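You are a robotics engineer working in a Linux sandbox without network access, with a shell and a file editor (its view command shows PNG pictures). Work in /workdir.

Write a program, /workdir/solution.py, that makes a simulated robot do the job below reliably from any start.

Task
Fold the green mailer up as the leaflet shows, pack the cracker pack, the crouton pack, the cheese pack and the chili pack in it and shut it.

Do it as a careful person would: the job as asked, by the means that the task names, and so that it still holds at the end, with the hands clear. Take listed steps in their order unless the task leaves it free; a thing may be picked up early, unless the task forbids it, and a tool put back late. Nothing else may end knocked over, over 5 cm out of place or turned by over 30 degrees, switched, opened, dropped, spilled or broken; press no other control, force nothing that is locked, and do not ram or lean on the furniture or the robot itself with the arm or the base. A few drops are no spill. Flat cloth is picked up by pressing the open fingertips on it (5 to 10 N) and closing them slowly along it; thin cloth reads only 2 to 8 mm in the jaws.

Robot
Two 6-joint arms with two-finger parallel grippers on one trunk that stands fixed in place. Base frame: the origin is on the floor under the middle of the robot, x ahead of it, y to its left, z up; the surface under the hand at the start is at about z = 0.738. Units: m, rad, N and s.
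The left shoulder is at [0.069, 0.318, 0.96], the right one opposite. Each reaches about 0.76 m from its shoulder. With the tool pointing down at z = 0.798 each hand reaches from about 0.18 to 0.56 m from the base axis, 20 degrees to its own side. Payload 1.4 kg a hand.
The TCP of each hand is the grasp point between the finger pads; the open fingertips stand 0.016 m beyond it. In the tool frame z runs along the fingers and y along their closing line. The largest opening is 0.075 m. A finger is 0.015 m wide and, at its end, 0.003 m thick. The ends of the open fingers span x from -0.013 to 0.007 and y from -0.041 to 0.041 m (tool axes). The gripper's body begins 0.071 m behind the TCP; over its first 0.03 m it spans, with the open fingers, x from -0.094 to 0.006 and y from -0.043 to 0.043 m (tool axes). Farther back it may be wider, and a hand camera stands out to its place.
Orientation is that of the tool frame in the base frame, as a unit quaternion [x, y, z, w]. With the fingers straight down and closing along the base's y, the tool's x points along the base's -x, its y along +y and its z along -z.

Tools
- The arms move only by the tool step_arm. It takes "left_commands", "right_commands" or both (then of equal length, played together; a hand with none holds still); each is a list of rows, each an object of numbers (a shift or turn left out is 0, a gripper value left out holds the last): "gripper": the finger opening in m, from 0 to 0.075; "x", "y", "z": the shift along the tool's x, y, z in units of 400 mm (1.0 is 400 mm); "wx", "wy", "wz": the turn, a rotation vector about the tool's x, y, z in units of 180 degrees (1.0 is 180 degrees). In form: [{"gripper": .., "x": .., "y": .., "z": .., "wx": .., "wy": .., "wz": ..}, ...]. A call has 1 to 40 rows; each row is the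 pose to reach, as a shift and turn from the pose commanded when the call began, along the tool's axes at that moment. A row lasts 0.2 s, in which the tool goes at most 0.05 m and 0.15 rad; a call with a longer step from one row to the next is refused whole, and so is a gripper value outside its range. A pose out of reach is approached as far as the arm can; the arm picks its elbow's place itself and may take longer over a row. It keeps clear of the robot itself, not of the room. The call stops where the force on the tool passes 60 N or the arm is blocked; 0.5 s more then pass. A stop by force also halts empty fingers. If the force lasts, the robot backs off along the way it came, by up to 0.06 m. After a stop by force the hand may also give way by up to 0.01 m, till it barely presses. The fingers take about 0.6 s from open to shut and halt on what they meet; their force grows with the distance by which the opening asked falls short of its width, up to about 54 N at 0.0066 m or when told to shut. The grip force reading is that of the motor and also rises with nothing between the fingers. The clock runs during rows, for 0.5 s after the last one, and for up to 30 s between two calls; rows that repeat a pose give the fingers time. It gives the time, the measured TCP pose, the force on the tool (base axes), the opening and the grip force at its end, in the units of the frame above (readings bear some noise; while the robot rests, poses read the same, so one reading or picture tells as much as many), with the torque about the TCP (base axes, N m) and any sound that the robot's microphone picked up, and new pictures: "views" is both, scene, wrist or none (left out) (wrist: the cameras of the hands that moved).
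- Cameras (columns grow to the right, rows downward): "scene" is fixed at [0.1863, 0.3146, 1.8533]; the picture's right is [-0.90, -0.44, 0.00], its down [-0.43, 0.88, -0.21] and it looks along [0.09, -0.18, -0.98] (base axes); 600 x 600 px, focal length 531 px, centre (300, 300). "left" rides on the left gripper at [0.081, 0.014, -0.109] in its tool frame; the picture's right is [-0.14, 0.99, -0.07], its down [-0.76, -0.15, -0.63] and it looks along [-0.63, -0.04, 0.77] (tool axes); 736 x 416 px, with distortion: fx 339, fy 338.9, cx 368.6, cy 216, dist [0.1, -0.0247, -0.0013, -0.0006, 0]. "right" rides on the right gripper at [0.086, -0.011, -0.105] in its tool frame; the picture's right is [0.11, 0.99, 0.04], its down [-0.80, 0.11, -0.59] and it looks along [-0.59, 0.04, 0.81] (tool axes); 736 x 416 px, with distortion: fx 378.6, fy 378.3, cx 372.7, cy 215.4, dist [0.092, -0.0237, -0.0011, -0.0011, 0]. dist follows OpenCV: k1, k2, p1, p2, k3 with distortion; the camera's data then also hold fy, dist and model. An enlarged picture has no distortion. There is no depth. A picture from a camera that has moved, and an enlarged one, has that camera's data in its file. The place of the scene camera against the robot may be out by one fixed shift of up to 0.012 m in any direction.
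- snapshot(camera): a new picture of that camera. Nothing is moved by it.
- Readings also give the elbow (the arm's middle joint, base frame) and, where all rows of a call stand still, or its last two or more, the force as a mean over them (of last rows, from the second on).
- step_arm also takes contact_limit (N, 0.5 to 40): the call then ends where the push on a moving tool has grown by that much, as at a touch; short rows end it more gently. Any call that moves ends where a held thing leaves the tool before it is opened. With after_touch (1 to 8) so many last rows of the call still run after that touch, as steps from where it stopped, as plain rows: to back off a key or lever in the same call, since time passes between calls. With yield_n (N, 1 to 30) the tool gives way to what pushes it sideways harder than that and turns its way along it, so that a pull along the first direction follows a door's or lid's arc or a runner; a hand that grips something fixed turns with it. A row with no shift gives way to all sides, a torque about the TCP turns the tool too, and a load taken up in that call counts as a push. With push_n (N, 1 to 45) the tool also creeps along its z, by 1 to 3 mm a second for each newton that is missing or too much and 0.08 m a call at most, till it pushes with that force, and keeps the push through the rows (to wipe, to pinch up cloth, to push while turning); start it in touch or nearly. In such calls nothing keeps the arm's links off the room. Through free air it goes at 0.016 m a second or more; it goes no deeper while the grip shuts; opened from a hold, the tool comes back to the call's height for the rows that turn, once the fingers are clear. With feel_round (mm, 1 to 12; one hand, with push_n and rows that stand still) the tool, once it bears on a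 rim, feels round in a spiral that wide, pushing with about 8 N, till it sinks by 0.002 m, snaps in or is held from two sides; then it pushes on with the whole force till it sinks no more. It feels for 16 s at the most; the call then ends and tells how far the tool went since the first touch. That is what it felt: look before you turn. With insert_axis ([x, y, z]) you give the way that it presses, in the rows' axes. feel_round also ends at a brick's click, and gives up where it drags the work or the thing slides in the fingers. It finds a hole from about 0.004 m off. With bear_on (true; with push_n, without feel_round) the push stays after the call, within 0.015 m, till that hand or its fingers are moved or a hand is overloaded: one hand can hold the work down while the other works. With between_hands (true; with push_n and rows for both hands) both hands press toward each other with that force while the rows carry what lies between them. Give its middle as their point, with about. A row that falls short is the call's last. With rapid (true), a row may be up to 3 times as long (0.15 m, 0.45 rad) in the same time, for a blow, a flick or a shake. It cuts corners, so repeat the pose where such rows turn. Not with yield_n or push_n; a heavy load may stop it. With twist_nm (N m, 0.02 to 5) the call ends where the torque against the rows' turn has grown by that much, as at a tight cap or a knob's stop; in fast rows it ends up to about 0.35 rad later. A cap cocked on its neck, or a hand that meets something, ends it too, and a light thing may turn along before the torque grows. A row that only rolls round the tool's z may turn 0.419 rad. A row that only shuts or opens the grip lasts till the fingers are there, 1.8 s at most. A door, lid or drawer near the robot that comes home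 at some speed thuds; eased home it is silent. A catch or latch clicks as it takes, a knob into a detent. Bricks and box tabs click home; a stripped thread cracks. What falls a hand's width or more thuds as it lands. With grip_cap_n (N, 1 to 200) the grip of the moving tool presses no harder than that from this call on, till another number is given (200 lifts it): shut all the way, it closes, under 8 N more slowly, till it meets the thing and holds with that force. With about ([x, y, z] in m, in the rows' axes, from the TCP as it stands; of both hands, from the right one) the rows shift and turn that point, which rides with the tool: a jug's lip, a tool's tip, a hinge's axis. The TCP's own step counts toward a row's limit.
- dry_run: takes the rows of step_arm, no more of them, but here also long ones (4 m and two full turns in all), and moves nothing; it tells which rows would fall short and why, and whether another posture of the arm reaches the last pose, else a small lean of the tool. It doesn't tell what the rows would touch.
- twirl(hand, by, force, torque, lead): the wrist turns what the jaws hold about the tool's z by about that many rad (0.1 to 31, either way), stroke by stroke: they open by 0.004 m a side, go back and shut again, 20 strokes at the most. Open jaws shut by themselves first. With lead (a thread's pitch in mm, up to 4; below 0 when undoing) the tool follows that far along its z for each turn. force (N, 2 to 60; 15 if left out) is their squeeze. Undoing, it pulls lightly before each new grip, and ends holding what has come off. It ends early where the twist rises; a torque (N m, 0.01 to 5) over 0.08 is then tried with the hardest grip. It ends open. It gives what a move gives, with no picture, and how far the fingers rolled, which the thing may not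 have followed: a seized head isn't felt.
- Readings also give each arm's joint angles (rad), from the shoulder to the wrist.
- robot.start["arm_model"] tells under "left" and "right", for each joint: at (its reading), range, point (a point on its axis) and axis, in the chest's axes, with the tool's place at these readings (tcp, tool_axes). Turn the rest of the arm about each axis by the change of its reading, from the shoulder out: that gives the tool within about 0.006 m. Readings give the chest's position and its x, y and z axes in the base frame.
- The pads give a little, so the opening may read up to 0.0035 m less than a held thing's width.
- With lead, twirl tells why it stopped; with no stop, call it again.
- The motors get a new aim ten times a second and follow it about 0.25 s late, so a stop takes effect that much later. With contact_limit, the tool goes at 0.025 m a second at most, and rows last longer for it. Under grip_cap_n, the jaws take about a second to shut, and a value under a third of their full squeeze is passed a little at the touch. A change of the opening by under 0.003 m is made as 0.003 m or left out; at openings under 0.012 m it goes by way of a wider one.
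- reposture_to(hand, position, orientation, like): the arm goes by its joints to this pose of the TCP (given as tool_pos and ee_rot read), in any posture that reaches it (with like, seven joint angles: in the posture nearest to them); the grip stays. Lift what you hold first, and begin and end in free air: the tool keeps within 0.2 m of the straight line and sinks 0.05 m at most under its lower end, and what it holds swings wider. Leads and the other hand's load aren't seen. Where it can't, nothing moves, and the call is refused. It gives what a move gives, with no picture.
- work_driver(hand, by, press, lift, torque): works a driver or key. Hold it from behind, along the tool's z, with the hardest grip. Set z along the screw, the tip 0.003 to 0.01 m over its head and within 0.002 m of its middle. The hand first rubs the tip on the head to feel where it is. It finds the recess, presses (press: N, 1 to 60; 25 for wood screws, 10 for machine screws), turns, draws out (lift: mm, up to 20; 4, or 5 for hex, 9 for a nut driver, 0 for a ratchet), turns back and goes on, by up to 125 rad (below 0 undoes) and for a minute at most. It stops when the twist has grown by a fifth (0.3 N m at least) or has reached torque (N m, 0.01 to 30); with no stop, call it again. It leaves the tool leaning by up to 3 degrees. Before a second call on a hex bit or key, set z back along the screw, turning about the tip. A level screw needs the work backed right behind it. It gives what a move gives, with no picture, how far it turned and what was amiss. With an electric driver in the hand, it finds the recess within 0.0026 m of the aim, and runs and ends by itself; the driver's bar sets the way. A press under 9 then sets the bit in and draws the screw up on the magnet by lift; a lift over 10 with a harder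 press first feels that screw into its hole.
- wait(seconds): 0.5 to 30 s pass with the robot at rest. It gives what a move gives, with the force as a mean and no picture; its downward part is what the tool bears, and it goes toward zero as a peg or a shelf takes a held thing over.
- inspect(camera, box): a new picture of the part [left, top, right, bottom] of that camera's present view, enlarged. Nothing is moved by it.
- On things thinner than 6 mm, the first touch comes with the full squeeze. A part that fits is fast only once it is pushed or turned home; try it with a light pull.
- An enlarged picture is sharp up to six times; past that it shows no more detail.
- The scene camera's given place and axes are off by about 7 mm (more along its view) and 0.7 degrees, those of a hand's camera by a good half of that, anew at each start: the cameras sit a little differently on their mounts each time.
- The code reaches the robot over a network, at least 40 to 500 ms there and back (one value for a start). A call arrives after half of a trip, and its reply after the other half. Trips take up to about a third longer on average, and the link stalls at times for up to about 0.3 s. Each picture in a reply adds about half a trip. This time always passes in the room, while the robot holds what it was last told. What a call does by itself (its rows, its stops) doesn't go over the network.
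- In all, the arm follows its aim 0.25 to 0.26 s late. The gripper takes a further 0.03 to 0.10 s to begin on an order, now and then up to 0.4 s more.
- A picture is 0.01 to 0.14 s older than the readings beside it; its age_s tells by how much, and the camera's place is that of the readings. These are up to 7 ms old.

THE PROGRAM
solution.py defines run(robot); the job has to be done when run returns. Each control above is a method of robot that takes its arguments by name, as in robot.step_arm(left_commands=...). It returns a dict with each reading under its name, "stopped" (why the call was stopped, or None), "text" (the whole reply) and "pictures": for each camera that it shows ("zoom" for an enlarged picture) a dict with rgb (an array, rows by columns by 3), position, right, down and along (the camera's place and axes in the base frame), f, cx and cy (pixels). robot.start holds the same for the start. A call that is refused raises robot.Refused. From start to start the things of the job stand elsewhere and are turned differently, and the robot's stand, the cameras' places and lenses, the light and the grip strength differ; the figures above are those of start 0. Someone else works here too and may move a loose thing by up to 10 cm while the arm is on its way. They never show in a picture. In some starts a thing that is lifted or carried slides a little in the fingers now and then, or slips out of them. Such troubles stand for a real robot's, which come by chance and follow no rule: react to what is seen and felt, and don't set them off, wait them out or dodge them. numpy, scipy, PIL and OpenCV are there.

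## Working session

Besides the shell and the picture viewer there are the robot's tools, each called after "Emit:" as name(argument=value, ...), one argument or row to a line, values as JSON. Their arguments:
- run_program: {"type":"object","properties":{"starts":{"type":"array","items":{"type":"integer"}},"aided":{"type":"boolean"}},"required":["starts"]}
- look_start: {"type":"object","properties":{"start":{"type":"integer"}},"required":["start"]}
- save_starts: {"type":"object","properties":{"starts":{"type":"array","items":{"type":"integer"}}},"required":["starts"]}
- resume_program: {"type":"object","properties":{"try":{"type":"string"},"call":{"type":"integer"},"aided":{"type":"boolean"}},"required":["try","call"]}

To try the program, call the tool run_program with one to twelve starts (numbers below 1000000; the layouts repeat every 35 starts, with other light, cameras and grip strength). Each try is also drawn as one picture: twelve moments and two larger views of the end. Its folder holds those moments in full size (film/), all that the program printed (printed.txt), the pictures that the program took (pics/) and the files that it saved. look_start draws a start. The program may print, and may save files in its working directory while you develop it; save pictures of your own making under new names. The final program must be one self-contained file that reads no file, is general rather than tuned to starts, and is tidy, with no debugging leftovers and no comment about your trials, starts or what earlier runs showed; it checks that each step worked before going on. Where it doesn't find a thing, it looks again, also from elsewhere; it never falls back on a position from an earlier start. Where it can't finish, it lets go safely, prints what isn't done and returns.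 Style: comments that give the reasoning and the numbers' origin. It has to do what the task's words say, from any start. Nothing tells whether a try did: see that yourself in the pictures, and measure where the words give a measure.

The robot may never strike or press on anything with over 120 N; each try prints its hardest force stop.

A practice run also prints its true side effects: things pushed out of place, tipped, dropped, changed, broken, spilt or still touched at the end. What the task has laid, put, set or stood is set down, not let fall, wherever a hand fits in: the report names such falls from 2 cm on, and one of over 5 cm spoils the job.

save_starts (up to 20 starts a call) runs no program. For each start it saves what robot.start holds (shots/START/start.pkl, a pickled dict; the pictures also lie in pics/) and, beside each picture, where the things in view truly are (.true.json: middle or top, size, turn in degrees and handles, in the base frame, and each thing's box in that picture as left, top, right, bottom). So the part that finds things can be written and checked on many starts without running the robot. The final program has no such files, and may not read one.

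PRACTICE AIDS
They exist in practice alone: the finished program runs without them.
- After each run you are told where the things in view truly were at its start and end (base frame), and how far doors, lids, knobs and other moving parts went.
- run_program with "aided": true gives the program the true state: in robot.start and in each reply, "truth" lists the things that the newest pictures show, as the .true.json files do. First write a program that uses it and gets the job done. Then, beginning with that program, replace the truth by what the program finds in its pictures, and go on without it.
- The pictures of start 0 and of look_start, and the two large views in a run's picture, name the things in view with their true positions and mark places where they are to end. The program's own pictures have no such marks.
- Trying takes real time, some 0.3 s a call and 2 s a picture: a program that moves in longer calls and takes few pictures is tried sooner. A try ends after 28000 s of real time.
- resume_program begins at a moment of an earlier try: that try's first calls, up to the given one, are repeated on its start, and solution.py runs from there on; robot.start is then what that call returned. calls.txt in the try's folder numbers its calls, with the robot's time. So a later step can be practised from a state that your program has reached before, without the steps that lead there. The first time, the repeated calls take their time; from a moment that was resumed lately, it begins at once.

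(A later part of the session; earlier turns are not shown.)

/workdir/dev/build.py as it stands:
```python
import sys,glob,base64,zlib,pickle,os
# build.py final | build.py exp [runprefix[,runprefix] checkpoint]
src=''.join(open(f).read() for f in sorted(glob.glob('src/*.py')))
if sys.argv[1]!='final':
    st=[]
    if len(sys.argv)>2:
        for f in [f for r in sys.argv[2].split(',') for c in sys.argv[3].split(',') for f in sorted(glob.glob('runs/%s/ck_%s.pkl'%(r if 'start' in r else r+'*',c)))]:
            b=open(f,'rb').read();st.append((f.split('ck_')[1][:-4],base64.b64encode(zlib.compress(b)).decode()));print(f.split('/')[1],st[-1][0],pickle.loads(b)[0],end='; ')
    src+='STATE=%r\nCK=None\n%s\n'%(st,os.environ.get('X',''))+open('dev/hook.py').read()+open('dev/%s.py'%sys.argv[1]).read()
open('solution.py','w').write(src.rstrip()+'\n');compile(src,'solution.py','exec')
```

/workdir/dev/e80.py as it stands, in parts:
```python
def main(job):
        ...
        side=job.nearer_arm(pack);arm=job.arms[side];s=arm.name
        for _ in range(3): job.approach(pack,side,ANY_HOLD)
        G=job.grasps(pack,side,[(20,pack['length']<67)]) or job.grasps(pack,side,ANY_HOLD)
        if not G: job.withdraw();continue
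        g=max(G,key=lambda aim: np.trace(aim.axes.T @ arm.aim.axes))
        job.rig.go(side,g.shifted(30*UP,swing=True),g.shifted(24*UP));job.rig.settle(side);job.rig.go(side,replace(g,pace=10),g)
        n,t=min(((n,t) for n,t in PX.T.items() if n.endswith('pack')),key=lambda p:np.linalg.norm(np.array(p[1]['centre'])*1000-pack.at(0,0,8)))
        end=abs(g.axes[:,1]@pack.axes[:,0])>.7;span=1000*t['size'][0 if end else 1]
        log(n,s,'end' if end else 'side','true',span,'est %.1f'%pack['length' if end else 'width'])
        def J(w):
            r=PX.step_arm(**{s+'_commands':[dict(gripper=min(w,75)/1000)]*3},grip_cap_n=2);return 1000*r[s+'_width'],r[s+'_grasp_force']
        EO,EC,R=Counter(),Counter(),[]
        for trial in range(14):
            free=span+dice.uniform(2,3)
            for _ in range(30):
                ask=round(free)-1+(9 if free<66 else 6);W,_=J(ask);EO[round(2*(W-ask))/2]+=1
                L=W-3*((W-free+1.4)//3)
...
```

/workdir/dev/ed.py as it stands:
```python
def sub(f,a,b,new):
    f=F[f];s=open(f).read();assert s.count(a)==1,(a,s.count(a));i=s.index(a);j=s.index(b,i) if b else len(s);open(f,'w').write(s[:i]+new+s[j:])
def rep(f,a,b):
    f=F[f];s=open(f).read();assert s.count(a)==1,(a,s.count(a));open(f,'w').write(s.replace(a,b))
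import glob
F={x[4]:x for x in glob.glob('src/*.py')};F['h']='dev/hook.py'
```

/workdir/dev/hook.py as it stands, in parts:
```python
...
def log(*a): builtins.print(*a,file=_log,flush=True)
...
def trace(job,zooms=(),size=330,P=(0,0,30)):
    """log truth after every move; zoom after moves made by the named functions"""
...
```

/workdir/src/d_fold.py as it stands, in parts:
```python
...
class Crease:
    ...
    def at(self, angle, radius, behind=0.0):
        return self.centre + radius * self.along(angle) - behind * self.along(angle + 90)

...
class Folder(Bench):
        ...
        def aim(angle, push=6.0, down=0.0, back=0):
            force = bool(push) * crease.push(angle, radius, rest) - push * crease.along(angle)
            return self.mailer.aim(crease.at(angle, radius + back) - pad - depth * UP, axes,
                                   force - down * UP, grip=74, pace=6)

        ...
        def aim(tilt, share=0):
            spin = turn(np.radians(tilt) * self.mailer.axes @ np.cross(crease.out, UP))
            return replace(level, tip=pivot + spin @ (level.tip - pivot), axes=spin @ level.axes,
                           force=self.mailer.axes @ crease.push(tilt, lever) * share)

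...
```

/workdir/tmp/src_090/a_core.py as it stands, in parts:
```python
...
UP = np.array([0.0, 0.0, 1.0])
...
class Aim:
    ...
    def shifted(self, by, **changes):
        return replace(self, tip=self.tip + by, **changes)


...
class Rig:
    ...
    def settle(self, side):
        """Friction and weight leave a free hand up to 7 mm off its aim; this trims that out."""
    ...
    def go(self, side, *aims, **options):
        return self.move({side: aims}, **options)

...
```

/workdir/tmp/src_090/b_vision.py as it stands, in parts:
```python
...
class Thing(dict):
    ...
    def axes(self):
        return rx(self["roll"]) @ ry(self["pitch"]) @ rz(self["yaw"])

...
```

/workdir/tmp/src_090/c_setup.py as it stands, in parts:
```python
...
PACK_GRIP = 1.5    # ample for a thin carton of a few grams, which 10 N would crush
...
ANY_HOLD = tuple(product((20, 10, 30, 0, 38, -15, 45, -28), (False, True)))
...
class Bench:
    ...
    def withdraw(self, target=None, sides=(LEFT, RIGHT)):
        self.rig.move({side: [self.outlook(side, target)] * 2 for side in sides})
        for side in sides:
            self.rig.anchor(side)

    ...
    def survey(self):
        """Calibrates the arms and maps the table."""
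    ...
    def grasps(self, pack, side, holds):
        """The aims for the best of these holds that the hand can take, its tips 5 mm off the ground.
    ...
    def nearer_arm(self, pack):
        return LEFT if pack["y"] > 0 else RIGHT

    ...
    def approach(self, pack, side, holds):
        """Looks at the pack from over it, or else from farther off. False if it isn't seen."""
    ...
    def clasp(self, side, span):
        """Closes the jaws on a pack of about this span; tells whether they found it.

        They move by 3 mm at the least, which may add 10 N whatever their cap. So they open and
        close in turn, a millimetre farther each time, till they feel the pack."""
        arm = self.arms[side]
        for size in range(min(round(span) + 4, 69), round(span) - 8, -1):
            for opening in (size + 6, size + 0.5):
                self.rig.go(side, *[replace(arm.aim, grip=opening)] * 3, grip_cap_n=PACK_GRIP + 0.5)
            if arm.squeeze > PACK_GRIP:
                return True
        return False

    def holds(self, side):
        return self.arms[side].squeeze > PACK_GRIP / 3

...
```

```bash
cd /workdir && python3 - <<'E'
exec(open('dev/ed.py').read())
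sub('c','''        They move by 3 mm at the least, which may add''','''    def holds(self''','''        They move by 3 mm at the least, which may add 10 N whatever their cap. So they open and
        close in turn, a little farther each time, till they feel the pack. Only without a cap do
        they stop at the millimetre nearest to what is asked."""
        arm = self.arms[side]
        for size in np.arange(min(span + 4, 71), span - 10, -0.5):
            for opening in (size + 4, size):
                self.rig.go(side, *[replace(arm.aim, grip=opening)] * 3, grip_cap_n=200)
            if arm.squeeze > PACK_GRIP:
                return True
        return False

''')
E
cat > dev/e83.py <<'E'
def main(job):
    job.survey()
    dice=np.random.default_rng(1)
    for pack in job.packs:
        side=job.nearer_arm(pack);arm=job.arms[side];s=arm.name
        for end in ((True,False) if pack['length']<67 else (False,)):
            for _ in range(3): job.approach(pack,side,ANY_HOLD)
            G=job.grasps(pack,side,[(20,end)])
            if not G: continue
            g=max(G,key=lambda aim: np.trace(aim.axes.T @ arm.aim.axes))
            job.rig.go(side,g.shifted(40*UP,swing=True),g.shifted(24*UP));job.rig.settle(side);job.rig.go(side,replace(g,pace=10),g)
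            n,t=min(((n,t) for n,t in PX.T.items() if n.endswith('pack')),key=lambda p:np.linalg.norm(np.array(p[1]['centre'])*1000-pack.at(0,0,8)))
            span=1000*t['size'][0 if end else 1];R=[]
            for trial in range(9):
                ok=job.clasp(side,span-dice.uniform(1,2));F=arm.squeeze;w=arm.width
                job.rig.go(side,arm.aim,arm.aim,arm.aim)
                R.append('%.1f/%.1f@%.1f'%(F,arm.squeeze,span-w))
                if w<span-5: break
            log(n,s,'end' if end else 'side','true',span,'est %.1f'%pack['length' if end else 'width'],*R)
            job.rig.go(side,g,g,g,g.shifted(60*UP))
        job.withdraw()
E
python3 dev/build.py e83
```

```text
(no output)
```

Emit:
run_program(
  starts=[86,11,7,43],
  aided=true,
)

```text
start 86: the program ran to its end; ended at 1079 s after 772 calls; force stops 0; side effects: tb croutons broken; tb cheese broken; tb chili broken; picture: runs/093_start86/film.png
truly, at the start (base frame, m): green mailer middle [0.312, 0.136, 0.74], turned -101.0 degrees; cracker pack middle [0.366, -0.297, 0.747], turned -48.0 degrees; green mailer inside top [0.316, 0.136, 0.741], turned -101.0 degrees; crouton pack middle [0.381, 0.626, 0.747], turned 43.0 degrees; cheese pack middle [0.371, -0.161, 0.747], turned -171.0 degrees; chili pack middle [0.429, 0.488, 0.746], turned 34.0 degrees; green mailer right outer wall middle [0.286, 0.004, 0.74], turned to 0.0 degrees (shut 90.0, open 0.0); green mailer right wall top middle [0.279, -0.03, 0.74], turned to 0.0 degrees (shut 90.0, open 0.0); green mailer right inner wall middle [0.272, -0.064, 0.74], turned to 0.0 degrees (shut 90.0, open 0.0); green mailer right front ear middle [0.195, 0.028, 0.74], turned to -0.0 degrees (shut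 90.0, open 0.0); green mailer right back ear middle [0.379, -0.008, 0.74], turned to 0.0 degrees (shut 90.0, open 0.0); green mailer front wall middle [0.218, 0.155, 0.74], turned to 0.0 degrees (shut 90.0, open 0.0); green mailer left front ear middle [0.244, 0.281, 0.74], turned to -0.0 degrees (shut 90.0, open 0.0); green mailer back wall middle [0.406, 0.118, 0.74], turned to -0.0 degrees (shut 90.0, open 0.0); green mailer left outer wall middle [0.338, 0.269, 0.74], turned to 0.0 degrees (shut 90.0, open 0.0); green mailer left wall top middle [0.345, 0.303, 0.74], turned to 0.0 degrees (shut 90.0, open 0.0)
truly, at the end (base frame, m): green mailer middle [0.312, 0.136, 0.74], turned -101.0 degrees; cracker pack middle [0.366, -0.297, 0.747], turned -47.0 degrees; green mailer inside top [0.316, 0.136, 0.741], turned -101.0 degrees; crouton pack middle [0.381, 0.627, 0.747], turned 43.0 degrees; cheese pack middle [0.371, -0.16, 0.747], turned -170.0 degrees; chili pack middle [0.431, 0.49, 0.746], turned 33.0 degrees; green mailer front wall middle [0.218, 0.155, 0.74], turned to 0.0 degrees (shut 90.0, open 0.0); green mailer left front ear middle [0.244, 0.281, 0.74], turned to -0.0 degrees (shut 90.0, open 0.0); green mailer left outer wall middle [0.338, 0.269, 0.74], turned to 0.0 degrees (shut 90.0, open 0.0); green mailer left wall top middle [0.345, 0.303, 0.74], turned to 0.0 degrees (shut 90.0, open 0.0); green mailer right inner wall middle [0.272, -0.064, 0.74], turned to 0.0 degrees (shut 90.0, open 0.0); green mailer left inner wall middle [0.351, 0.337, 0.74], turned to 0.0 degrees (shut 90.0, open 0.0); green mailer right wall top middle [0.279, -0.03, 0.74], turned to 0.0 degrees (shut 90.0, open 0.0); green mailer back wall middle [0.406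, 0.118, 0.74], turned to -0.0 degrees (shut 90.0, open 0.0); green mailer left back ear middle [0.429, 0.245, 0.74], turned to 0.0 degrees (shut 90.0, open 0.0); green mailer right front ear middle [0.195, 0.028, 0.74], turned to -0.0 degrees (shut 90.0, open 0.0)
truly, parts that move: green mailer right outer wall turns from 90 (shut) to 0 (open) degrees: 0 at the start, 0 to 0 on the way, 0 at the end; green mailer right wall top turns from 90 (shut) to 0 (open) degrees: 0 at the start, 0 to 0 on the way, 0 at the end; green mailer right inner wall turns from 90 (shut) to 0 (open) degrees: 0 at the start, 0 to 0 on the way, 0 at the end; green mailer right front ear turns from 90 (shut) to 0 (open) degrees: -0 at the start, -0 to -0 on the way, -0 at the end; green mailer right back ear turns from 90 (shut) to 0 (open) degrees: 0 at the start, 0 to 0 on the way, 0 at the end; green mailer front wall turns from 90 (shut) to 0 (open) degrees: 0 at the start, 0 to 0 on the way, 0 at the end; green mailer left front ear turns from 90 (shut) to 0 (open) degrees: -0 at the start, -0 to -0 on the way, -0 at the end; green mailer back wall turns from 90 (shut) to 0 (open) degrees: -0 at the start, -0 to -0 on the way, -0 at the end

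start 11: the program ran to its end; ended at 1017 s after 780 calls; force stops 0; side effects: tb chili broken; picture: runs/093_start11/film.png
truly, at the start (base frame, m): green mailer middle [0.366, 0.016, 0.745], turned -122.0 degrees; cracker pack middle [0.679, 0.123, 0.752], turned 146.0 degrees; green mailer inside top [0.369, 0.014, 0.747], turned -122.0 degrees; crouton pack middle [0.444, -0.319, 0.752], turned -148.0 degrees; cheese pack middle [0.315, -0.267, 0.753], turned 27.0 degrees; chili pack middle [0.549, 0.426, 0.752], turned 119.0 degrees; green mailer right outer wall middle [0.295, -0.099, 0.745], turned to 0.0 degrees (shut 90.0, open 0.0); green mailer left front ear middle [0.353, 0.175, 0.745], turned to -0.0 degrees (shut 90.0, open 0.0); green mailer right wall top middle [0.277, -0.129, 0.745], turned to 0.0 degrees (shut 90.0, open 0.0); green mailer right back ear middle [0.379, -0.143, 0.745], turned to 0.0 degrees (shut 90.0, open 0.0); green mailer right inner wall middle [0.259, -0.158, 0.745], turned to 0.0 degrees (shut 90.0, open 0.0); green mailer left outer wall middle [0.437, 0.131, 0.745], turned to 0.0 degrees (shut 90.0, open 0.0); green mailer left wall top middle [0.455, 0.161, 0.745], turned to 0.0 degrees (shut 90.0, open 0.0); green mailer right front ear middle [0.218, -0.044, 0.745], turned to -0.0 degrees (shut 90.0, open 0.0); green mailer left inner wall middle [0.473, 0.19, 0.745], turned to 0.0 degrees (shut 90.0, open 0.0); green mailer front wall middle [0.285, 0.066, 0.745], turned to 0.0 degrees (shut 90.0, open 0.0)
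truly, at the end (base frame, m): green mailer middle [0.366, 0.016, 0.745], turned -122.0 degrees; cracker pack middle [0.679, 0.123, 0.752], turned 146.0 degrees; green mailer inside top [0.369, 0.014, 0.747], turned -122.0 degrees; crouton pack middle [0.444, -0.319, 0.752], turned -148.0 degrees; cheese pack middle [0.316, -0.266, 0.753], turned 26.0 degrees; chili pack middle [0.551, 0.425, 0.752], turned 119.0 degrees; green mailer right inner wall middle [0.259, -0.158, 0.745], turned to 0.0 degrees (shut 90.0, open 0.0); green mailer right wall top middle [0.277, -0.129, 0.745], turned to 0.0 degrees (shut 90.0, open 0.0); green mailer right outer wall middle [0.295, -0.099, 0.745], turned to 0.0 degrees (shut 90.0, open 0.0); green mailer left front ear middle [0.353, 0.175, 0.745], turned to -0.0 degrees (shut 90.0, open 0.0); green mailer front wall middle [0.285, 0.066, 0.745], turned to 0.0 degrees (shut 90.0, open 0.0); green mailer right back ear middle [0.379, -0.143, 0.745], turned to 0.0 degrees (shut 90.0, open 0.0); green mailer right front ear middle [0.218, -0.044, 0.745], turned to -0.0 degrees (shut 90.0, open 0.0); green mailer left outer wall middle [0.437, 0.131, 0.745], turned to 0.0 degrees (shut 90.0, open 0.0); green mailer left wall top middle [0.455, 0.161, 0.745], turned to 0.0 degrees (shut 90.0, open 0.0); green mailer right lid wing middle [0.468, -0.182, 0.745], turned to 0.0 degrees (shut 90.0, open 0.0)
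truly, parts that move: green mailer right outer wall turns from 90 (shut) to 0 (open) degrees: 0 at the start, 0 to 0 on the way, 0 at the end; green mailer left front ear turns from 90 (shut) to 0 (open) degrees: -0 at the start, -0 to -0 on the way, -0 at the end; green mailer right wall top turns from 90 (shut) to 0 (open) degrees: 0 at the start, 0 to 0 on the way, 0 at the end; green mailer right back ear turns from 90 (shut) to 0 (open) degrees: 0 at the start, 0 to 0 on the way, 0 at the end; green mailer right inner wall turns from 90 (shut) to 0 (open) degrees: 0 at the start, 0 to 0 on the way, 0 at the end; green mailer left outer wall turns from 90 (shut) to 0 (open) degrees: 0 at the start, 0 to 0 on the way, 0 at the end; green mailer left wall top turns from 90 (shut) to 0 (open) degrees: 0 at the start, 0 to 0 on the way, 0 at the end; green mailer right front ear turns from 90 (shut) to 0 (open) degrees: -0 at the start, -0 to -0 on the way, -0 at the end

start 7: the program ran to its end; ended at 938 s after 634 calls; force stops 0; side effects: tb chili broken; tb chili was dropped, not set down; chili pack was let fall 5 cm into its place; picture: runs/093_start7/film.png
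truly, at the start (base frame, m): green mailer middle [0.343, 0.227, 0.733], turned -67.0 degrees; cracker pack middle [0.202, 0.55, 0.741], turned 14.0 degrees; green mailer inside top [0.347, 0.229, 0.735], turned -67.0 degrees; crouton pack middle [0.59, -0.014, 0.741], turned -62.0 degrees; cheese pack middle [0.442, 0.56, 0.741], turned -60.0 degrees; chili pack middle [0.425, -0.139, 0.739], turned 126.0 degrees; green mailer right front ear middle [0.307, 0.072, 0.733], turned to -0.0 degrees (shut 90.0, open 0.0); green mailer right wall top middle [0.41, 0.071, 0.733], turned to 0.0 degrees (shut 90.0, open 0.0); green mailer right inner wall middle [0.423, 0.039, 0.733], turned to 0.0 degrees (shut 90.0, open 0.0); green mailer right outer wall middle [0.396, 0.103, 0.733], turned to 0.0 degrees (shut 90.0, open 0.0); green mailer front wall middle [0.256, 0.19, 0.733], turned to 0.0 degrees (shut 90.0, open 0.0); wooden taster spoon middle [0.124, 0.867, 0.782], turned -100.0 degrees; dome lid middle [0.213, 0.849, 0.74], turned 64.0 degrees; green mailer left inner wall middle [0.263, 0.415, 0.733], turned to 0.0 degrees (shut 90.0, open 0.0); green mailer right back ear middle [0.48, 0.146, 0.733], turned to 0.0 degrees (shut 90.0, open 0.0); green mailer left wall top middle [0.277, 0.384, 0.733], turned to 0.0 degrees (shut 90.0, open 0.0)
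truly, at the end (base frame, m): green mailer middle [0.343, 0.227, 0.733], turned -67.0 degrees; cracker pack middle [0.202, 0.55, 0.741], turned 14.0 degrees; green mailer inside top [0.347, 0.229, 0.735], turned -67.0 degrees; crouton pack middle [0.59, -0.014, 0.741], turned -62.0 degrees; cheese pack middle [0.444, 0.558, 0.741], turned -60.0 degrees; chili pack middle [0.411, -0.129, 0.739], turned 95.0 degrees; green mailer front wall middle [0.256, 0.19, 0.733], turned to 0.0 degrees (shut 90.0, open 0.0); green mailer left front ear middle [0.206, 0.309, 0.733], turned to -0.0 degrees (shut 90.0, open 0.0); green mailer left outer wall middle [0.29, 0.352, 0.733], turned to 0.0 degrees (shut 90.0, open 0.0); green mailer left wall top middle [0.277, 0.384, 0.733], turned to 0.0 degrees (shut 90.0, open 0.0); green mailer back wall middle [0.431, 0.265, 0.733], turned to -0.0 degrees (shut 90.0, open 0.0); green mailer left inner wall middle [0.263, 0.415, 0.733], turned to 0.0 degrees (shut 90.0, open 0.0); green mailer left back ear middle [0.38, 0.383, 0.733], turned to 0.0 degrees (shut 90.0, open 0.0); green mailer right front ear middle [0.307, 0.072, 0.733], turned to -0.0 degrees (shut 90.0, open 0.0); green mailer right outer wall middle [0.396, 0.103, 0.733], turned to 0.0 degrees (shut 90.0, open 0.0); green mailer right wall top middle [0.41, 0.071, 0.733], turned to 0.0 degrees (shut 90.0, open 0.0)
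truly, parts that move: green mailer right front ear turns from 90 (shut) to 0 (open) degrees: -0 at the start, -0 to -0 on the way, -0 at the end; green mailer right wall top turns from 90 (shut) to 0 (open) degrees: 0 at the start, 0 to 0 on the way, 0 at the end; green mailer right inner wall turns from 90 (shut) to 0 (open) degrees: 0 at the start, 0 to 0 on the way, 0 at the end; green mailer right outer wall turns from 90 (shut) to 0 (open) degrees: 0 at the start, 0 to 0 on the way, 0 at the end; green mailer front wall turns from 90 (shut) to 0 (open) degrees: 0 at the start, 0 to 0 on the way, 0 at the end; green mailer left inner wall turns from 90 (shut) to 0 (open) degrees: 0 at the start, 0 to 0 on the way, 0 at the end; green mailer right back ear turns from 90 (shut) to 0 (open) degrees: 0 at the start, 0 to 0 on the way, 0 at the end; green mailer left wall top turns from 90 (shut) to 0 (open) degrees: 0 at the start, 0 to 0 on the way, 0 at the end

start 43: the program ran to its end; ended at 1129 s after 780 calls; force stops 0; side effects: tb croutons broken; tb chili broken; picture: runs/093_start43/film.png
truly, at the start (base frame, m): green mailer middle [0.374, 0.178, 0.75], turned -50.0 degrees; cracker pack middle [0.361, -0.101, 0.757], turned 89.0 degrees; green mailer inside top [0.377, 0.18, 0.751], turned -50.0 degrees; crouton pack middle [0.461, 0.555, 0.757], turned -126.0 degrees; cheese pack middle [0.566, 0.522, 0.757], turned -176.0 degrees; chili pack middle [0.421, -0.282, 0.757], turned 89.0 degrees; green mailer left inner wall middle [0.243, 0.334, 0.75], turned to 0.0 degrees (shut 90.0, open 0.0); green mailer left wall top middle [0.265, 0.308, 0.75], turned to 0.0 degrees (shut 90.0, open 0.0); green mailer left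 outer wall middle [0.287, 0.281, 0.75], turned to 0.0 degrees (shut 90.0, open 0.0); green mailer left back ear middle [0.363, 0.337, 0.75], turned to 0.0 degrees (shut 90.0, open 0.0); green mailer front wall middle [0.301, 0.116, 0.75], turned to 0.0 degrees (shut 90.0, open 0.0); green mailer right front ear middle [0.384, 0.018, 0.75], turned to -0.0 degrees (shut 90.0, open 0.0); green mailer left front ear middle [0.219, 0.216, 0.75], turned to -0.0 degrees (shut 90.0, open 0.0); green mailer left lid wing middle [0.446, 0.389, 0.75], turned to 0.0 degrees (shut 90.0, open 0.0); green mailer back wall middle [0.447, 0.239, 0.75], turned to -0.0 degrees (shut 90.0, open 0.0); green mailer right outer wall middle [0.461, 0.074, 0.75], turned to 0.0 degrees (shut 90.0, open 0.0)
truly, at the end (base frame, m): green mailer middle [0.374, 0.178, 0.75], turned -50.0 degrees; cracker pack middle [0.36, -0.101, 0.757], turned 89.0 degrees; green mailer inside top [0.377, 0.18, 0.751], turned -50.0 degrees; crouton pack middle [0.459, 0.555, 0.757], turned -125.0 degrees; cheese pack middle [0.566, 0.522, 0.757], turned -176.0 degrees; chili pack middle [0.422, -0.285, 0.757], turned 88.0 degrees; green mailer left front ear middle [0.219, 0.216, 0.75], turned to -0.0 degrees (shut 90.0, open 0.0); green mailer left outer wall middle [0.287, 0.281, 0.75], turned to 0.0 degrees (shut 90.0, open 0.0); green mailer left wall top middle [0.265, 0.308, 0.75], turned to 0.0 degrees (shut 90.0, open 0.0); green mailer front wall middle [0.301, 0.116, 0.75], turned to 0.0 degrees (shut 90.0, open 0.0); green mailer left inner wall middle [0.243, 0.334, 0.75], turned to 0.0 degrees (shut 90.0, open 0.0); green mailer left back ear middle [0.363, 0.337, 0.75], turned to 0.0 degrees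 (shut 90.0, open 0.0); green mailer back wall middle [0.447, 0.239, 0.75], turned to -0.0 degrees (shut 90.0, open 0.0); green mailer right front ear middle [0.384, 0.018, 0.75], turned to -0.0 degrees (shut 90.0, open 0.0); green mailer right outer wall middle [0.461, 0.074, 0.75], turned to 0.0 degrees (shut 90.0, open 0.0); green mailer left lid wing middle [0.446, 0.389, 0.75], turned to 0.0 degrees (shut 90.0, open 0.0)
truly, parts that move: green mailer left inner wall turns from 90 (shut) to 0 (open) degrees: 0 at the start, 0 to 0 on the way, 0 at the end; green mailer left wall top turns from 90 (shut) to 0 (open) degrees: 0 at the start, 0 to 0 on the way, 0 at the end; green mailer left outer wall turns from 90 (shut) to 0 (open) degrees: 0 at the start, 0 to 0 on the way, 0 at the end; green mailer left back ear turns from 90 (shut) to 0 (open) degrees: 0 at the start, 0 to 0 on the way, 0 at the end; green mailer front wall turns from 90 (shut) to 0 (open) degrees: 0 at the start, 0 to 0 on the way, 0 at the end; green mailer right front ear turns from 90 (shut) to 0 (open) degrees: -0 at the start, -0 to -0 on the way, -0 at the end; green mailer left front ear turns from 90 (shut) to 0 (open) degrees: -0 at the start, -0 to -0 on the way, -0 at the end; green mailer left lid wing turns from 90 (shut) to 0 (open) degrees: 0 at the start, 0 to 0 on the way, 0 at the end
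```

```bash
cd /workdir && ls runs | tail -20 && cat dev/e83.py && for d in runs/093_*; do echo == $d; cat $d/log.txt | head -80; done | cut -c1-220 | head -150
```

```text
088_start83
088_start87
089_start43
090_start70
090_start71
090_start72
090_start74
090_start75
090_start76
090_start77
090_start84
090_start86
090_start87
090_start88
092_start11
092_start86
093_start11
093_start43
093_start7
093_start86
def main(job):
    job.survey()
    dice=np.random.default_rng(1)
    for pack in job.packs:
        side=job.nearer_arm(pack);arm=job.arms[side];s=arm.name
        for end in ((True,False) if pack['length']<67 else (False,)):
            for _ in range(3): job.approach(pack,side,ANY_HOLD)
            G=job.grasps(pack,side,[(20,end)])
            if not G: continue
            g=max(G,key=lambda aim: np.trace(aim.axes.T @ arm.aim.axes))
            job.rig.go(side,g.shifted(40*UP,swing=True),g.shifted(24*UP));job.rig.settle(side);job.rig.go(side,replace(g,pace=10),g)
            n,t=min(((n,t) for n,t in PX.T.items() if n.endswith('pack')),key=lambda p:np.linalg.norm(np.array(p[1]['centre'])*1000-pack.at(0,0,8)))
            span=1000*t['size'][0 if end else 1];R=[]
            for trial in range(9):
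                ok=job.clasp(side,span-dice.uniform(1,2));F=arm.squeeze;w=arm.width
                job.rig.go(side,arm.aim,arm.aim,arm.aim)
                R.append('%.1f/%.1f@%.1f'%(F,arm.squeeze,span-w))
                if w<span-5: break
            log(n,s,'end' if end else 'side','true',span,'est %.1f'%pack['length' if end else 'width'],*R)
            job.rig.go(side,g,g,g,g.shifted(60*UP))
        job.withdraw()
== runs/093_start11
chili pack left end true 59.0 est 60.5 4.3/3.7@7.2
chili pack left side true 41.0 est 42.1 1.9/1.2@0.9 5.6/6.1@2.6 1.6/1.0@1.2 6.1/5.4@2.4 1.8/1.5@0.9 6.3/6.0@2.4 1.9/1.5@1.2 1.9/0.6@0.9 1.6/0.9@6.0
cheese pack right end true 64.0 est 64.4 4.5/3.9@1.1 1.6/2.1@0.6 3.3/3.3@0.9 1.6/2.2@0.6 3.5/3.0@0.9 3.3/2.6@0.9 2.1/1.9@0.6 3.5/3.1@0.9 1.6/2.0@0.4
cheese pack right side true 45.0 est 45.5 2.4/2.1@0.6 3.1/3.5@0.8 3.6/3.6@0.8 3.6/4.2@0.8 3.5/4.1@0.8 3.4/3.6@0.8 1.8/1.2@0.6 3.3/3.0@0.8 3.9/3.3@0.8
crouton pack right side true 48.0 est 49.0 1.7/2.3@1.2 2.1/2.0@-0.2 1.8/1.4@0.5 2.3/0.9@0.0 1.6/1.3@0.0 1.9/1.1@-0.2 2.3/1.0@0.2 1.9/1.9@1.0 2.4/1.0@0.2
real 813 cpu 26 MB 271
== runs/093_start43
   > 125 stopped in row 3 (left hand): the held thing left the tool; the commanded pose is now the measured one
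crouton pack left side true 48.0 est 48.6 2.5/2.2@0.6 5.1/4.1@2.6 2.3/2.3@1.6 5.1/4.6@2.6 4.4/4.1@2.6 5.1/5.1@2.6 1.6/0.8@4.5 1.8/1.0@4.8 5.5/4.9@6.1
cheese pack left side true 42.0 est 42.7 3.2/3.4@0.4 1.6/1.8@0.1 3.4/4.1@0.4 1.6/1.7@0.1 3.7/3.9@0.4 3.7/3.9@0.4 1.7/1.3@0.1 3.5/3.7@0.4 4.0/3.5@0.4
cracker pack right side true 48.0 est 49.1 2.9/2.5@0.6 6.2/6.0@2.2 2.7/3.0@0.6 1.6/1.5@0.3 2.2/2.3@0.6 1.9/2.1@0.3 3.4/3.0@0.6 2.1/2.2@0.3 2.5/2.5@0.6
chili pack right end true 51.0 est 51.5 5.0/5.1@6.2
chili pack right side true 35.0 est 36.3 1.9/2.4@0.8 2.0/1.6@0.4 6.0/6.4@1.7 2.0/1.6@0.4 2.5/2.0@0.8 2.2/2.1@0.1 1.6/1.6@0.1 2.0/1.4@-0.2 2.2/2.1@0.1
real 895 cpu 24 MB 265
== runs/093_start7
cheese pack left end true 63.0 est 62.1 2.0/1.6@0.6 4.3/3.8@0.6 4.5/4.2@0.6 4.2/4.0@0.6 3.6/4.0@0.6 1.7/1.3@0.3 10.6/11.2@1.2 3.1/3.1@0.6 2.0/1.8@0.3
cheese pack left side true 44.0 est 43.6 2.1/2.1@0.2 3.7/4.3@0.5 2.9/2.0@0.2 3.4/3.6@0.5 1.7/2.1@0.2 3.0/3.4@0.5 2.1/2.0@0.2 1.6/1.2@0.2 4.0/4.2@0.5
   > 456 stopped in row 2 (right hand): the held thing left the tool; the commanded pose is now the measured one
chili pack right end true 56.0 est 54.9 1.9/2.2@2.9 6.1/6.8@6.7
   > 581 stopped in row 3 (right hand): the held thing left the tool; the commanded pose is now the measured one
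chili pack right side true 39.0 est 39.9 2.9/3.3@0.9 1.9/1.5@0.6 2.3/3.1@0.9 2.0/1.5@0.6 2.5/2.1@0.9 1.7/0.9@0.6 2.6/2.3@0.9 1.8/1.4@0.6 6.7/6.7@4.8
real 747 cpu 22 MB 265
== runs/093_start86
chili pack left end true 55.0 est 54.8 0.1/0.0@9.9
chili pack left side true 38.0 est 39.5 1.8/1.6@1.0 1.8/2.7@0.5 3.7/4.1@2.6 2.0/0.2@0.2 4.3/3.9@2.6 3.7/3.8@2.6 2.4/2.8@-0.1 4.3/4.3@2.6 3.8/3.9@2.4
cheese pack right end true 62.0 est 59.8 0.0/0.0@10.7
cheese pack right side true 43.0 est 42.7 3.1/3.5@0.1 1.7/1.3@-0.2 3.4/3.6@0.1 9.6/9.8@0.9 3.2/3.3@0.3 9.9/9.9@1.2 3.4/2.5@0.6 2.0/1.1@0.3 3.5/3.6@0.6
cracker pack right side true 45.0 est 48.0 2.1/1.9@0.4 2.6/1.8@0.2 2.3/2.0@1.5 2.4/2.9@1.0 2.4/2.5@0.7 2.3/2.7@1.0 2.2/2.3@0.4 2.4/2.4@1.0 2.9/2.7@0.7
crouton pack left side true 45.0 est 47.3 3.3/3.3@2.6 3.3/2.9@2.6 5.1/4.4@8.8
real 849 cpu 24 MB 268
```

```bash
cd /workdir && cat src/a_core.py
```

```text
"""Folds the green mailer, packs the four packs in it and shuts it.

Lengths are in mm, forces in N and angles in degrees (joint angles in rad).
"""
import re
from contextlib import suppress
from copy import copy
from dataclasses import dataclass, replace
from functools import partial
from itertools import product

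import cv2
import numpy as np
from scipy.optimize import least_squares
from scipy.spatial.transform import Rotation

LEFT, RIGHT = -1, 1                    # sides, as the sign of the mailer's X
SIDE_NAME = {LEFT: "left", RIGHT: "right"}
UP = np.array([0.0, 0.0, 1.0])


class Trouble(Exception):
    """A step can't be brought to its end."""


def turn(vector):
    """Rotation matrix of a rotation vector in rad."""
    return cv2.Rodrigues(np.array(vector, float))[0]


def turn_of(matrix):
    """Rotation vector in rad of a rotation matrix."""
    return Rotation.from_matrix(matrix).as_rotvec()


def rx(angle):
    return turn([np.radians(angle), 0, 0])


def ry(angle):
    return turn([0, np.radians(angle), 0])


def rz(angle):
    return turn([0, 0, np.radians(angle)])


def cos(angle):
    return np.cos(np.radians(angle))


def sin(angle):
    return np.sin(np.radians(angle))


def heading(vector):
    return np.degrees(np.arctan2(vector[1], vector[0]))


def wrap(angle, period=360):
    return (angle + period / 2) % period - period / 2


def downward(camera_heading):
    """Tool axes with the fingers straight down and the camera's side at this heading."""
    return rz(camera_heading) @ np.diag([1.0, -1.0, -1.0])


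# ---------------------------------------------------------------- the arms

# Link lengths and joint ranges as in robot.start["arm_model"], the ranges less 2 degrees.
SHOULDER_OUT, UPPER_ARM, FOREARM, WRIST_LINK, ELBOW_BEND = 20.0, 264.0, 252.3, 74.0, 0.2402
WRIST_TO_TIP = np.array([44.0, 0.0, 182.2])
TCP_TO_TIP = np.array([0.0, 0.0, 16.0])
RAIL = np.array([6.0, 0.0, -87.0])     # the edge of the rail that the fingers run on, from the tip
JOINT_LOW = np.array([-2.5, -1.536, 0.33, -1.536, -1.536, -2.059])
JOINT_HIGH = np.array([2.5, 2.059, 3.054, 1.536, 1.536, 2.059])
# The joints act as springs toward their command (N mm per rad: motor torque over lag), so
# a force at the fingertips is made by commanding the joints that much past where they are.
JOINT_SPRING = np.array([78.0, 75.0, 75.0, 10.5, 10.5, 10.5]) * 1000
# What the readings leave out, with its likely size: the joints' zeros, their flex per metre
# of lever under the hand's weight, and the shift and turn of the shoulder and of the camera.
ERROR_SIZE = np.repeat([0.035, 0.035, 0.03, 0.03, 5.0, 0.012, 3.0, 0.008], 3)


def hand_shape(opening, margin):
    """Corners of the two fingers, their rail, the wrist and the camera: tool axes, from the tip."""
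    def solid(*cuts):
        return np.array([(x, y, z + margin) for z, left, right, near, far in cuts
                         for x in (left - margin, right + margin)
                         for y in (near - margin, far + margin)])

    inner = opening / 2
    finger = solid((0, -5, 6, inner, inner + 3), (-70, -93, 6, inner, inner + 23),
                   (-87, -93, 6, inner, inner + 23))
    return (finger, finger * (1, -1, 1), solid((-87, -97, 6, -43, 43), (-104, -97, 6, -43, 43)),
            solid((-104, -73, -15, -29, 29), (-150, -104, 16, -60, 60), (-250, -104, 16, -60, 60)),
            solid((-105, 65, 100, -20, 20), (-140, 65, 100, -20, 20)))


@dataclass
class Aim:
    """Where the middle of the fingertips shall be, and the force they shall exert there."""
    tip: np.ndarray
    axes: np.ndarray
    force: np.ndarray = (0.0, 0.0, 0.0)
    grip: float = 0.0                  # opening
    pace: float = 30.0                 # travel per row of 0.2 s
    swing: bool = False                # go evenly by the joints, not in a straight line
    at: np.ndarray = (0.0, 0.0, 0.0)   # where on the hand the force acts, if not at the tips

    def shifted(self, by, **changes):
        return replace(self, tip=self.tip + by, **changes)


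class Arm:
    """Kinematics of one arm, both as the readings have it and as it truly stands."""

    def __init__(self, side):
        self.side, self.name = side, SIDE_NAME[side]
        self.shoulder = np.array([60.0, -300.0 * side, 960.0])
        self.error, self.trim = np.zeros(len(ERROR_SIZE)), np.zeros(6)
        self.read = self.width = self.squeeze = None
        self.sent = self.aim = self.adrift = self.lost_at = None

    def chain(self, q, at=(0, 0, 0)):
        """Tip and tool axes as read at joint angles q, and a hand's point's speed per joint."""
        plane = turn([0, 0, q[0]])
        place = self.shoulder + plane[:, 0] * SHOULDER_OUT
        pivots, spindles = [self.shoulder], [UP] + [plane[:, 1]] * 3
        for length, pitch in ((UPPER_ARM, q[1]), (FOREARM, q[1] + q[2] - ELBOW_BEND),
                              (WRIST_LINK, sum(q[1:4]))):
            pivots.append(place)
            place = place + length * (plane[:, 0] * np.sin(pitch) + UP * np.cos(pitch))
        wrist = plane @ turn([0, sum(q[1:4]), 0]) @ turn([q[4], 0, 0])
        axes = wrist @ turn([0, 0, q[5]])
        tip = place + axes @ WRIST_TO_TIP
        spindles += [wrist[:, 0], wrist[:, 2]]
        return tip, axes, np.cross(spindles, tip + axes @ at - np.array(pivots + [place, place]))

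    def solve(self, tip, axes):
        """The inverse of chain. Out of reach, the elbow's angle comes out below its range."""
        wrist = tip - axes @ WRIST_TO_TIP - self.shoulder
        bearing = np.arctan2(wrist[1], wrist[0])
        local = turn([0, 0, -bearing]) @ axes
        pitch = np.arctan2(local[0, 2], local[2, 2]) % (2 * np.pi)
        out = np.hypot(*wrist[:2]) - SHOULDER_OUT - WRIST_LINK * np.sin(pitch)
        up = wrist[2] - WRIST_LINK * np.cos(pitch)
        stretch = (out ** 2 + up ** 2 - UPPER_ARM ** 2 - FOREARM ** 2) / (2 * UPPER_ARM * FOREARM)
        bend = np.arccos(np.clip(stretch, -1, 1))
        lift = np.arctan2(out, up) - np.arctan2(FOREARM * np.sin(bend),
                                                UPPER_ARM + FOREARM * np.cos(bend))
        elbow = bend + ELBOW_BEND
        return np.array([bearing, lift, elbow, pitch - lift - elbow,
                         -np.arcsin(np.clip(local[1, 2], -1, 1)),
                         np.arctan2(local[1, 0], local[1, 1])])

    def slack(self, q):
        """How far the joints truly stand from their readings q."""
        return self.error[:6] - self.error[6:12] * self.chain(q)[2][:, 2] / 1000

    def place(self, q=None):
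        """True tip and tool axes at the readings q (the latest if left out)."""
        q = self.read if q is None else q
        tip, axes, _ = self.chain(q + self.slack(q))
        lean = turn(self.error[15:18])
        return self.shoulder + self.error[12:15] + lean @ (tip - self.shoulder), lean @ axes

    def camera(self, q, position, axes):
        """True place and axes of the hand's camera from those that its picture gives."""
        read_tip, read_axes, _ = self.chain(q)
        tip, tool = self.place(q)
        return (tip + tool @ ((position - read_tip) @ read_axes + self.error[18:21]),
                tool @ turn(self.error[21:24]) @ read_axes.T @ axes)

    def command(self, aim):
        """Joint angles to command for an aim."""
        lean = turn(self.error[15:18])
        q = self.solve(self.shoulder + (aim.tip - self.shoulder - self.error[12:15]) @ lean,
                       lean.T @ aim.axes)
        return (q - self.slack(q - self.error[:6]) + self.trim
                + self.chain(q, aim.at)[2] @ aim.force / JOINT_SPRING)

    def margin(self, *aims):
        """The least room (rad) that these aims leave to the end of a joint's range."""
        q = np.array([self.command(aim) for aim in aims])
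        return min((q - JOINT_LOW).min(), (JOINT_HIGH - q).min())

    def digging(self, aim, way):
        """How much harder the tip bears down for each N that holds it back on this way. As on a
        shovel, friction jams it on the table once this passes 1."""
        speeds = self.chain(self.command(aim))[2]
        force = np.linalg.solve(speeds.T / JOINT_SPRING @ speeds, way)
        return -force[2] / (force @ way)

    def rows_to(self, aim):
        """How many rows the way from the present aim to this one takes."""
        q0, q1 = self.command(self.aim), self.command(aim)
        (tip0, axes0, _), (tip1, axes1, _) = self.chain(q0), self.chain(q1)
        angle = max(np.linalg.norm(turn_of(axes0.T @ axes1)), np.abs(q1 - q0).max() / 1.5)
        return int(max(np.linalg.norm(tip1 - tip0) / aim.pace, angle / 0.12)) + 1

    def between(self, aim, share):
        """The TCP pose to send at this share of the way from the present aim to this one."""
        old = self.aim
        if aim.swing:
            q = (1 - share) * self.command(old) + share * self.command(aim)
        else:
            q = self.command(Aim(old.tip + share * (aim.tip - old.tip),
                                 old.axes @ turn(share * turn_of(old.axes.T @ aim.axes)),
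                                 old.force + share * np.subtract(aim.force, old.force),
                                 at=old.at + share * np.subtract(aim.at, old.at)))
        tip, axes, _ = self.chain(np.clip(q, JOINT_LOW, JOINT_HIGH))
        return tip - axes @ TCP_TO_TIP, axes


class Rig:
    """The robot, moved by aims. Rows are relative, so it keeps count of what it has sent."""

    def __init__(self, robot):
        self.robot = robot
        self.arms = {side: Arm(side) for side in (LEFT, RIGHT)}
        self.clicks = 0
        self.note(robot.start)
        for arm in self.arms.values():
            self.adopt(arm)

    def note(self, reply):
        self.clicks += str(reply.get("heard")).count("click")
        for arm in self.arms.values():
            axes = Rotation.from_quat(reply[arm.name + "_ee_rot"]).as_matrix()
            tip = 1000 * np.array(reply[arm.name + "_tool_pos"]) + axes @ TCP_TO_TIP
            arm.read, arm.width = arm.solve(tip, axes), 1000 * reply[arm.name + "_width"]
            arm.squeeze = reply[arm.name + "_grasp_force"]
        return reply

    @staticmethod
    def adopt(arm, q=None):
        """Takes the joint angles q, or else those at which the arm stands, as its command."""
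        arm.aim = Aim(*arm.place(q), grip=arm.aim.grip if arm.aim else arm.width)
        arm.trim *= 0
        arm.sent, arm.adrift = arm.between(arm.aim, 1), True

    def anchor(self, side):
        """In free air, command the present aim outright, which puts the count right."""
        arm = self.arms[side]
        try:
            if arm.adrift:
                self.note(self.robot.reposture_to(
                    hand=arm.name, position=(arm.sent[0] / 1000).tolist(),
                    orientation=Rotation.from_matrix(arm.sent[1]).as_quat().tolist()))
            arm.adrift = False
        except self.robot.Refused:
            pass

    def restore(self, side):
        """Takes up again the aim, and with it the push, that a stop has wiped out."""
        arm = self.arms[side]
        aims, trim = {hand: [other.aim] for hand, other in self.arms.items()}, arm.trim.copy()
        self.adopt(arm)
        self.anchor(side)
        arm.trim = trim
        self.move(aims)

    def settle(self, side):
        """Friction and weight leave a free hand up to 7 mm off its aim; this trims that out."""
        arm = self.arms[side]
        for _ in range(3):
            if np.linalg.norm(arm.place()[0] - arm.aim.tip) < 1.5:
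                break
            arm.trim = np.clip(arm.command(arm.aim) - arm.read, -0.025, 0.025)
            self.go(side, arm.aim)

    def go(self, side, *aims, **options):
        return self.move({side: aims}, **options)

    def move(self, paths, **options):
        """Leads the hands through their lists of aims, in step. False if they were stopped."""
        arms = [self.arms[side] for side in paths]
        track, stages = [[(*arm.sent, arm.aim.grip) for arm in arms]], [0]
        for i in range(max(map(len, paths.values()))):
            pairs = [(arm, paths[arm.side][min(i, len(paths[arm.side]) - 1)]) for arm in arms]
            for arm, aim in pairs:
                arm.trim *= not aim.swing
            least = max(arm.rows_to(aim) for arm, aim in pairs)
            for count in range(least, 4 * least + 4):
                leg = [[(*arm.between(aim, k / count), aim.grip) for arm, aim in pairs]
                       for k in range(1, count + 1)]
                # A row may go 50 mm and 0.15 rad.
                if all(np.linalg.norm(b[0] - a[0]) < 48 and np.trace(a[1].T @ b[1]) > 2.979
                       for old, new in zip(track[-1:] + leg, leg) for a, b in zip(old, new)):
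                    break
            else:
                raise Trouble("an arm has no smooth way to where it is needed")
            track += leg
            stages += [i] * count
            for arm, aim in pairs:
                arm.aim = replace(aim, swing=False)
        for first in range(1, len(track), 40):
            commands = {}
            for arm, poses in zip(arms, zip(*track[first:first + 40])):
                start, frame = arm.sent
                commands[arm.name + "_commands"] = [
                    dict(zip(("x", "y", "z", "wx", "wy", "wz", "gripper"), map(float, (
                        *(tcp - start) @ frame / 400, *turn_of(frame.T @ axes) / np.pi,
                        np.clip(grip, 0, 75) / 1000)))) for tcp, axes, grip in poses]
                arm.sent = poses[-1][:2]
            reply = self.note(self.robot.step_arm(**commands, **options))
            # After a stop the command is where the arm stands, also that of an arm at rest; after
            # a row that would meet the robot itself, it is about that row.
            short = re.search(r"out of reach[^:]*: rows? (\d+)", reply["text"])
            if short or reply["stopped"]:
                for arm, (tcp, axes, _) in zip(arms, track[first + int(short[1]) - 2 if short else 0]):
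                    self.adopt(arm, short and arm.solve(tcp + axes @ TCP_TO_TIP, axes))
                    self.anchor(arm.side)
                for side in self.arms.keys() - paths.keys() if reply["stopped"] else ():
                    self.restore(side)
                # The robot stops where it loses a thing, or where a panel slides off one finger.
                row = re.search(r"stopped in row (\d+).*left the tool", reply["text"])
                if not row:
                    return False
                for arm in arms:
                    arm.lost_at = arm.place()[0]
                stage = stages[first + int(row[1]) - 1]
                return self.move({side: path[stage:] or path[-1:] for side, path in paths.items()},
                                 **options)
        return True

    def view(self, side):
        arm = self.arms[side]
        return View(self.robot.snapshot(camera=arm.name)["pictures"][arm.name], arm)

    def overview(self):
        return View(self.robot.snapshot(camera="scene")["pictures"]["scene"])
```

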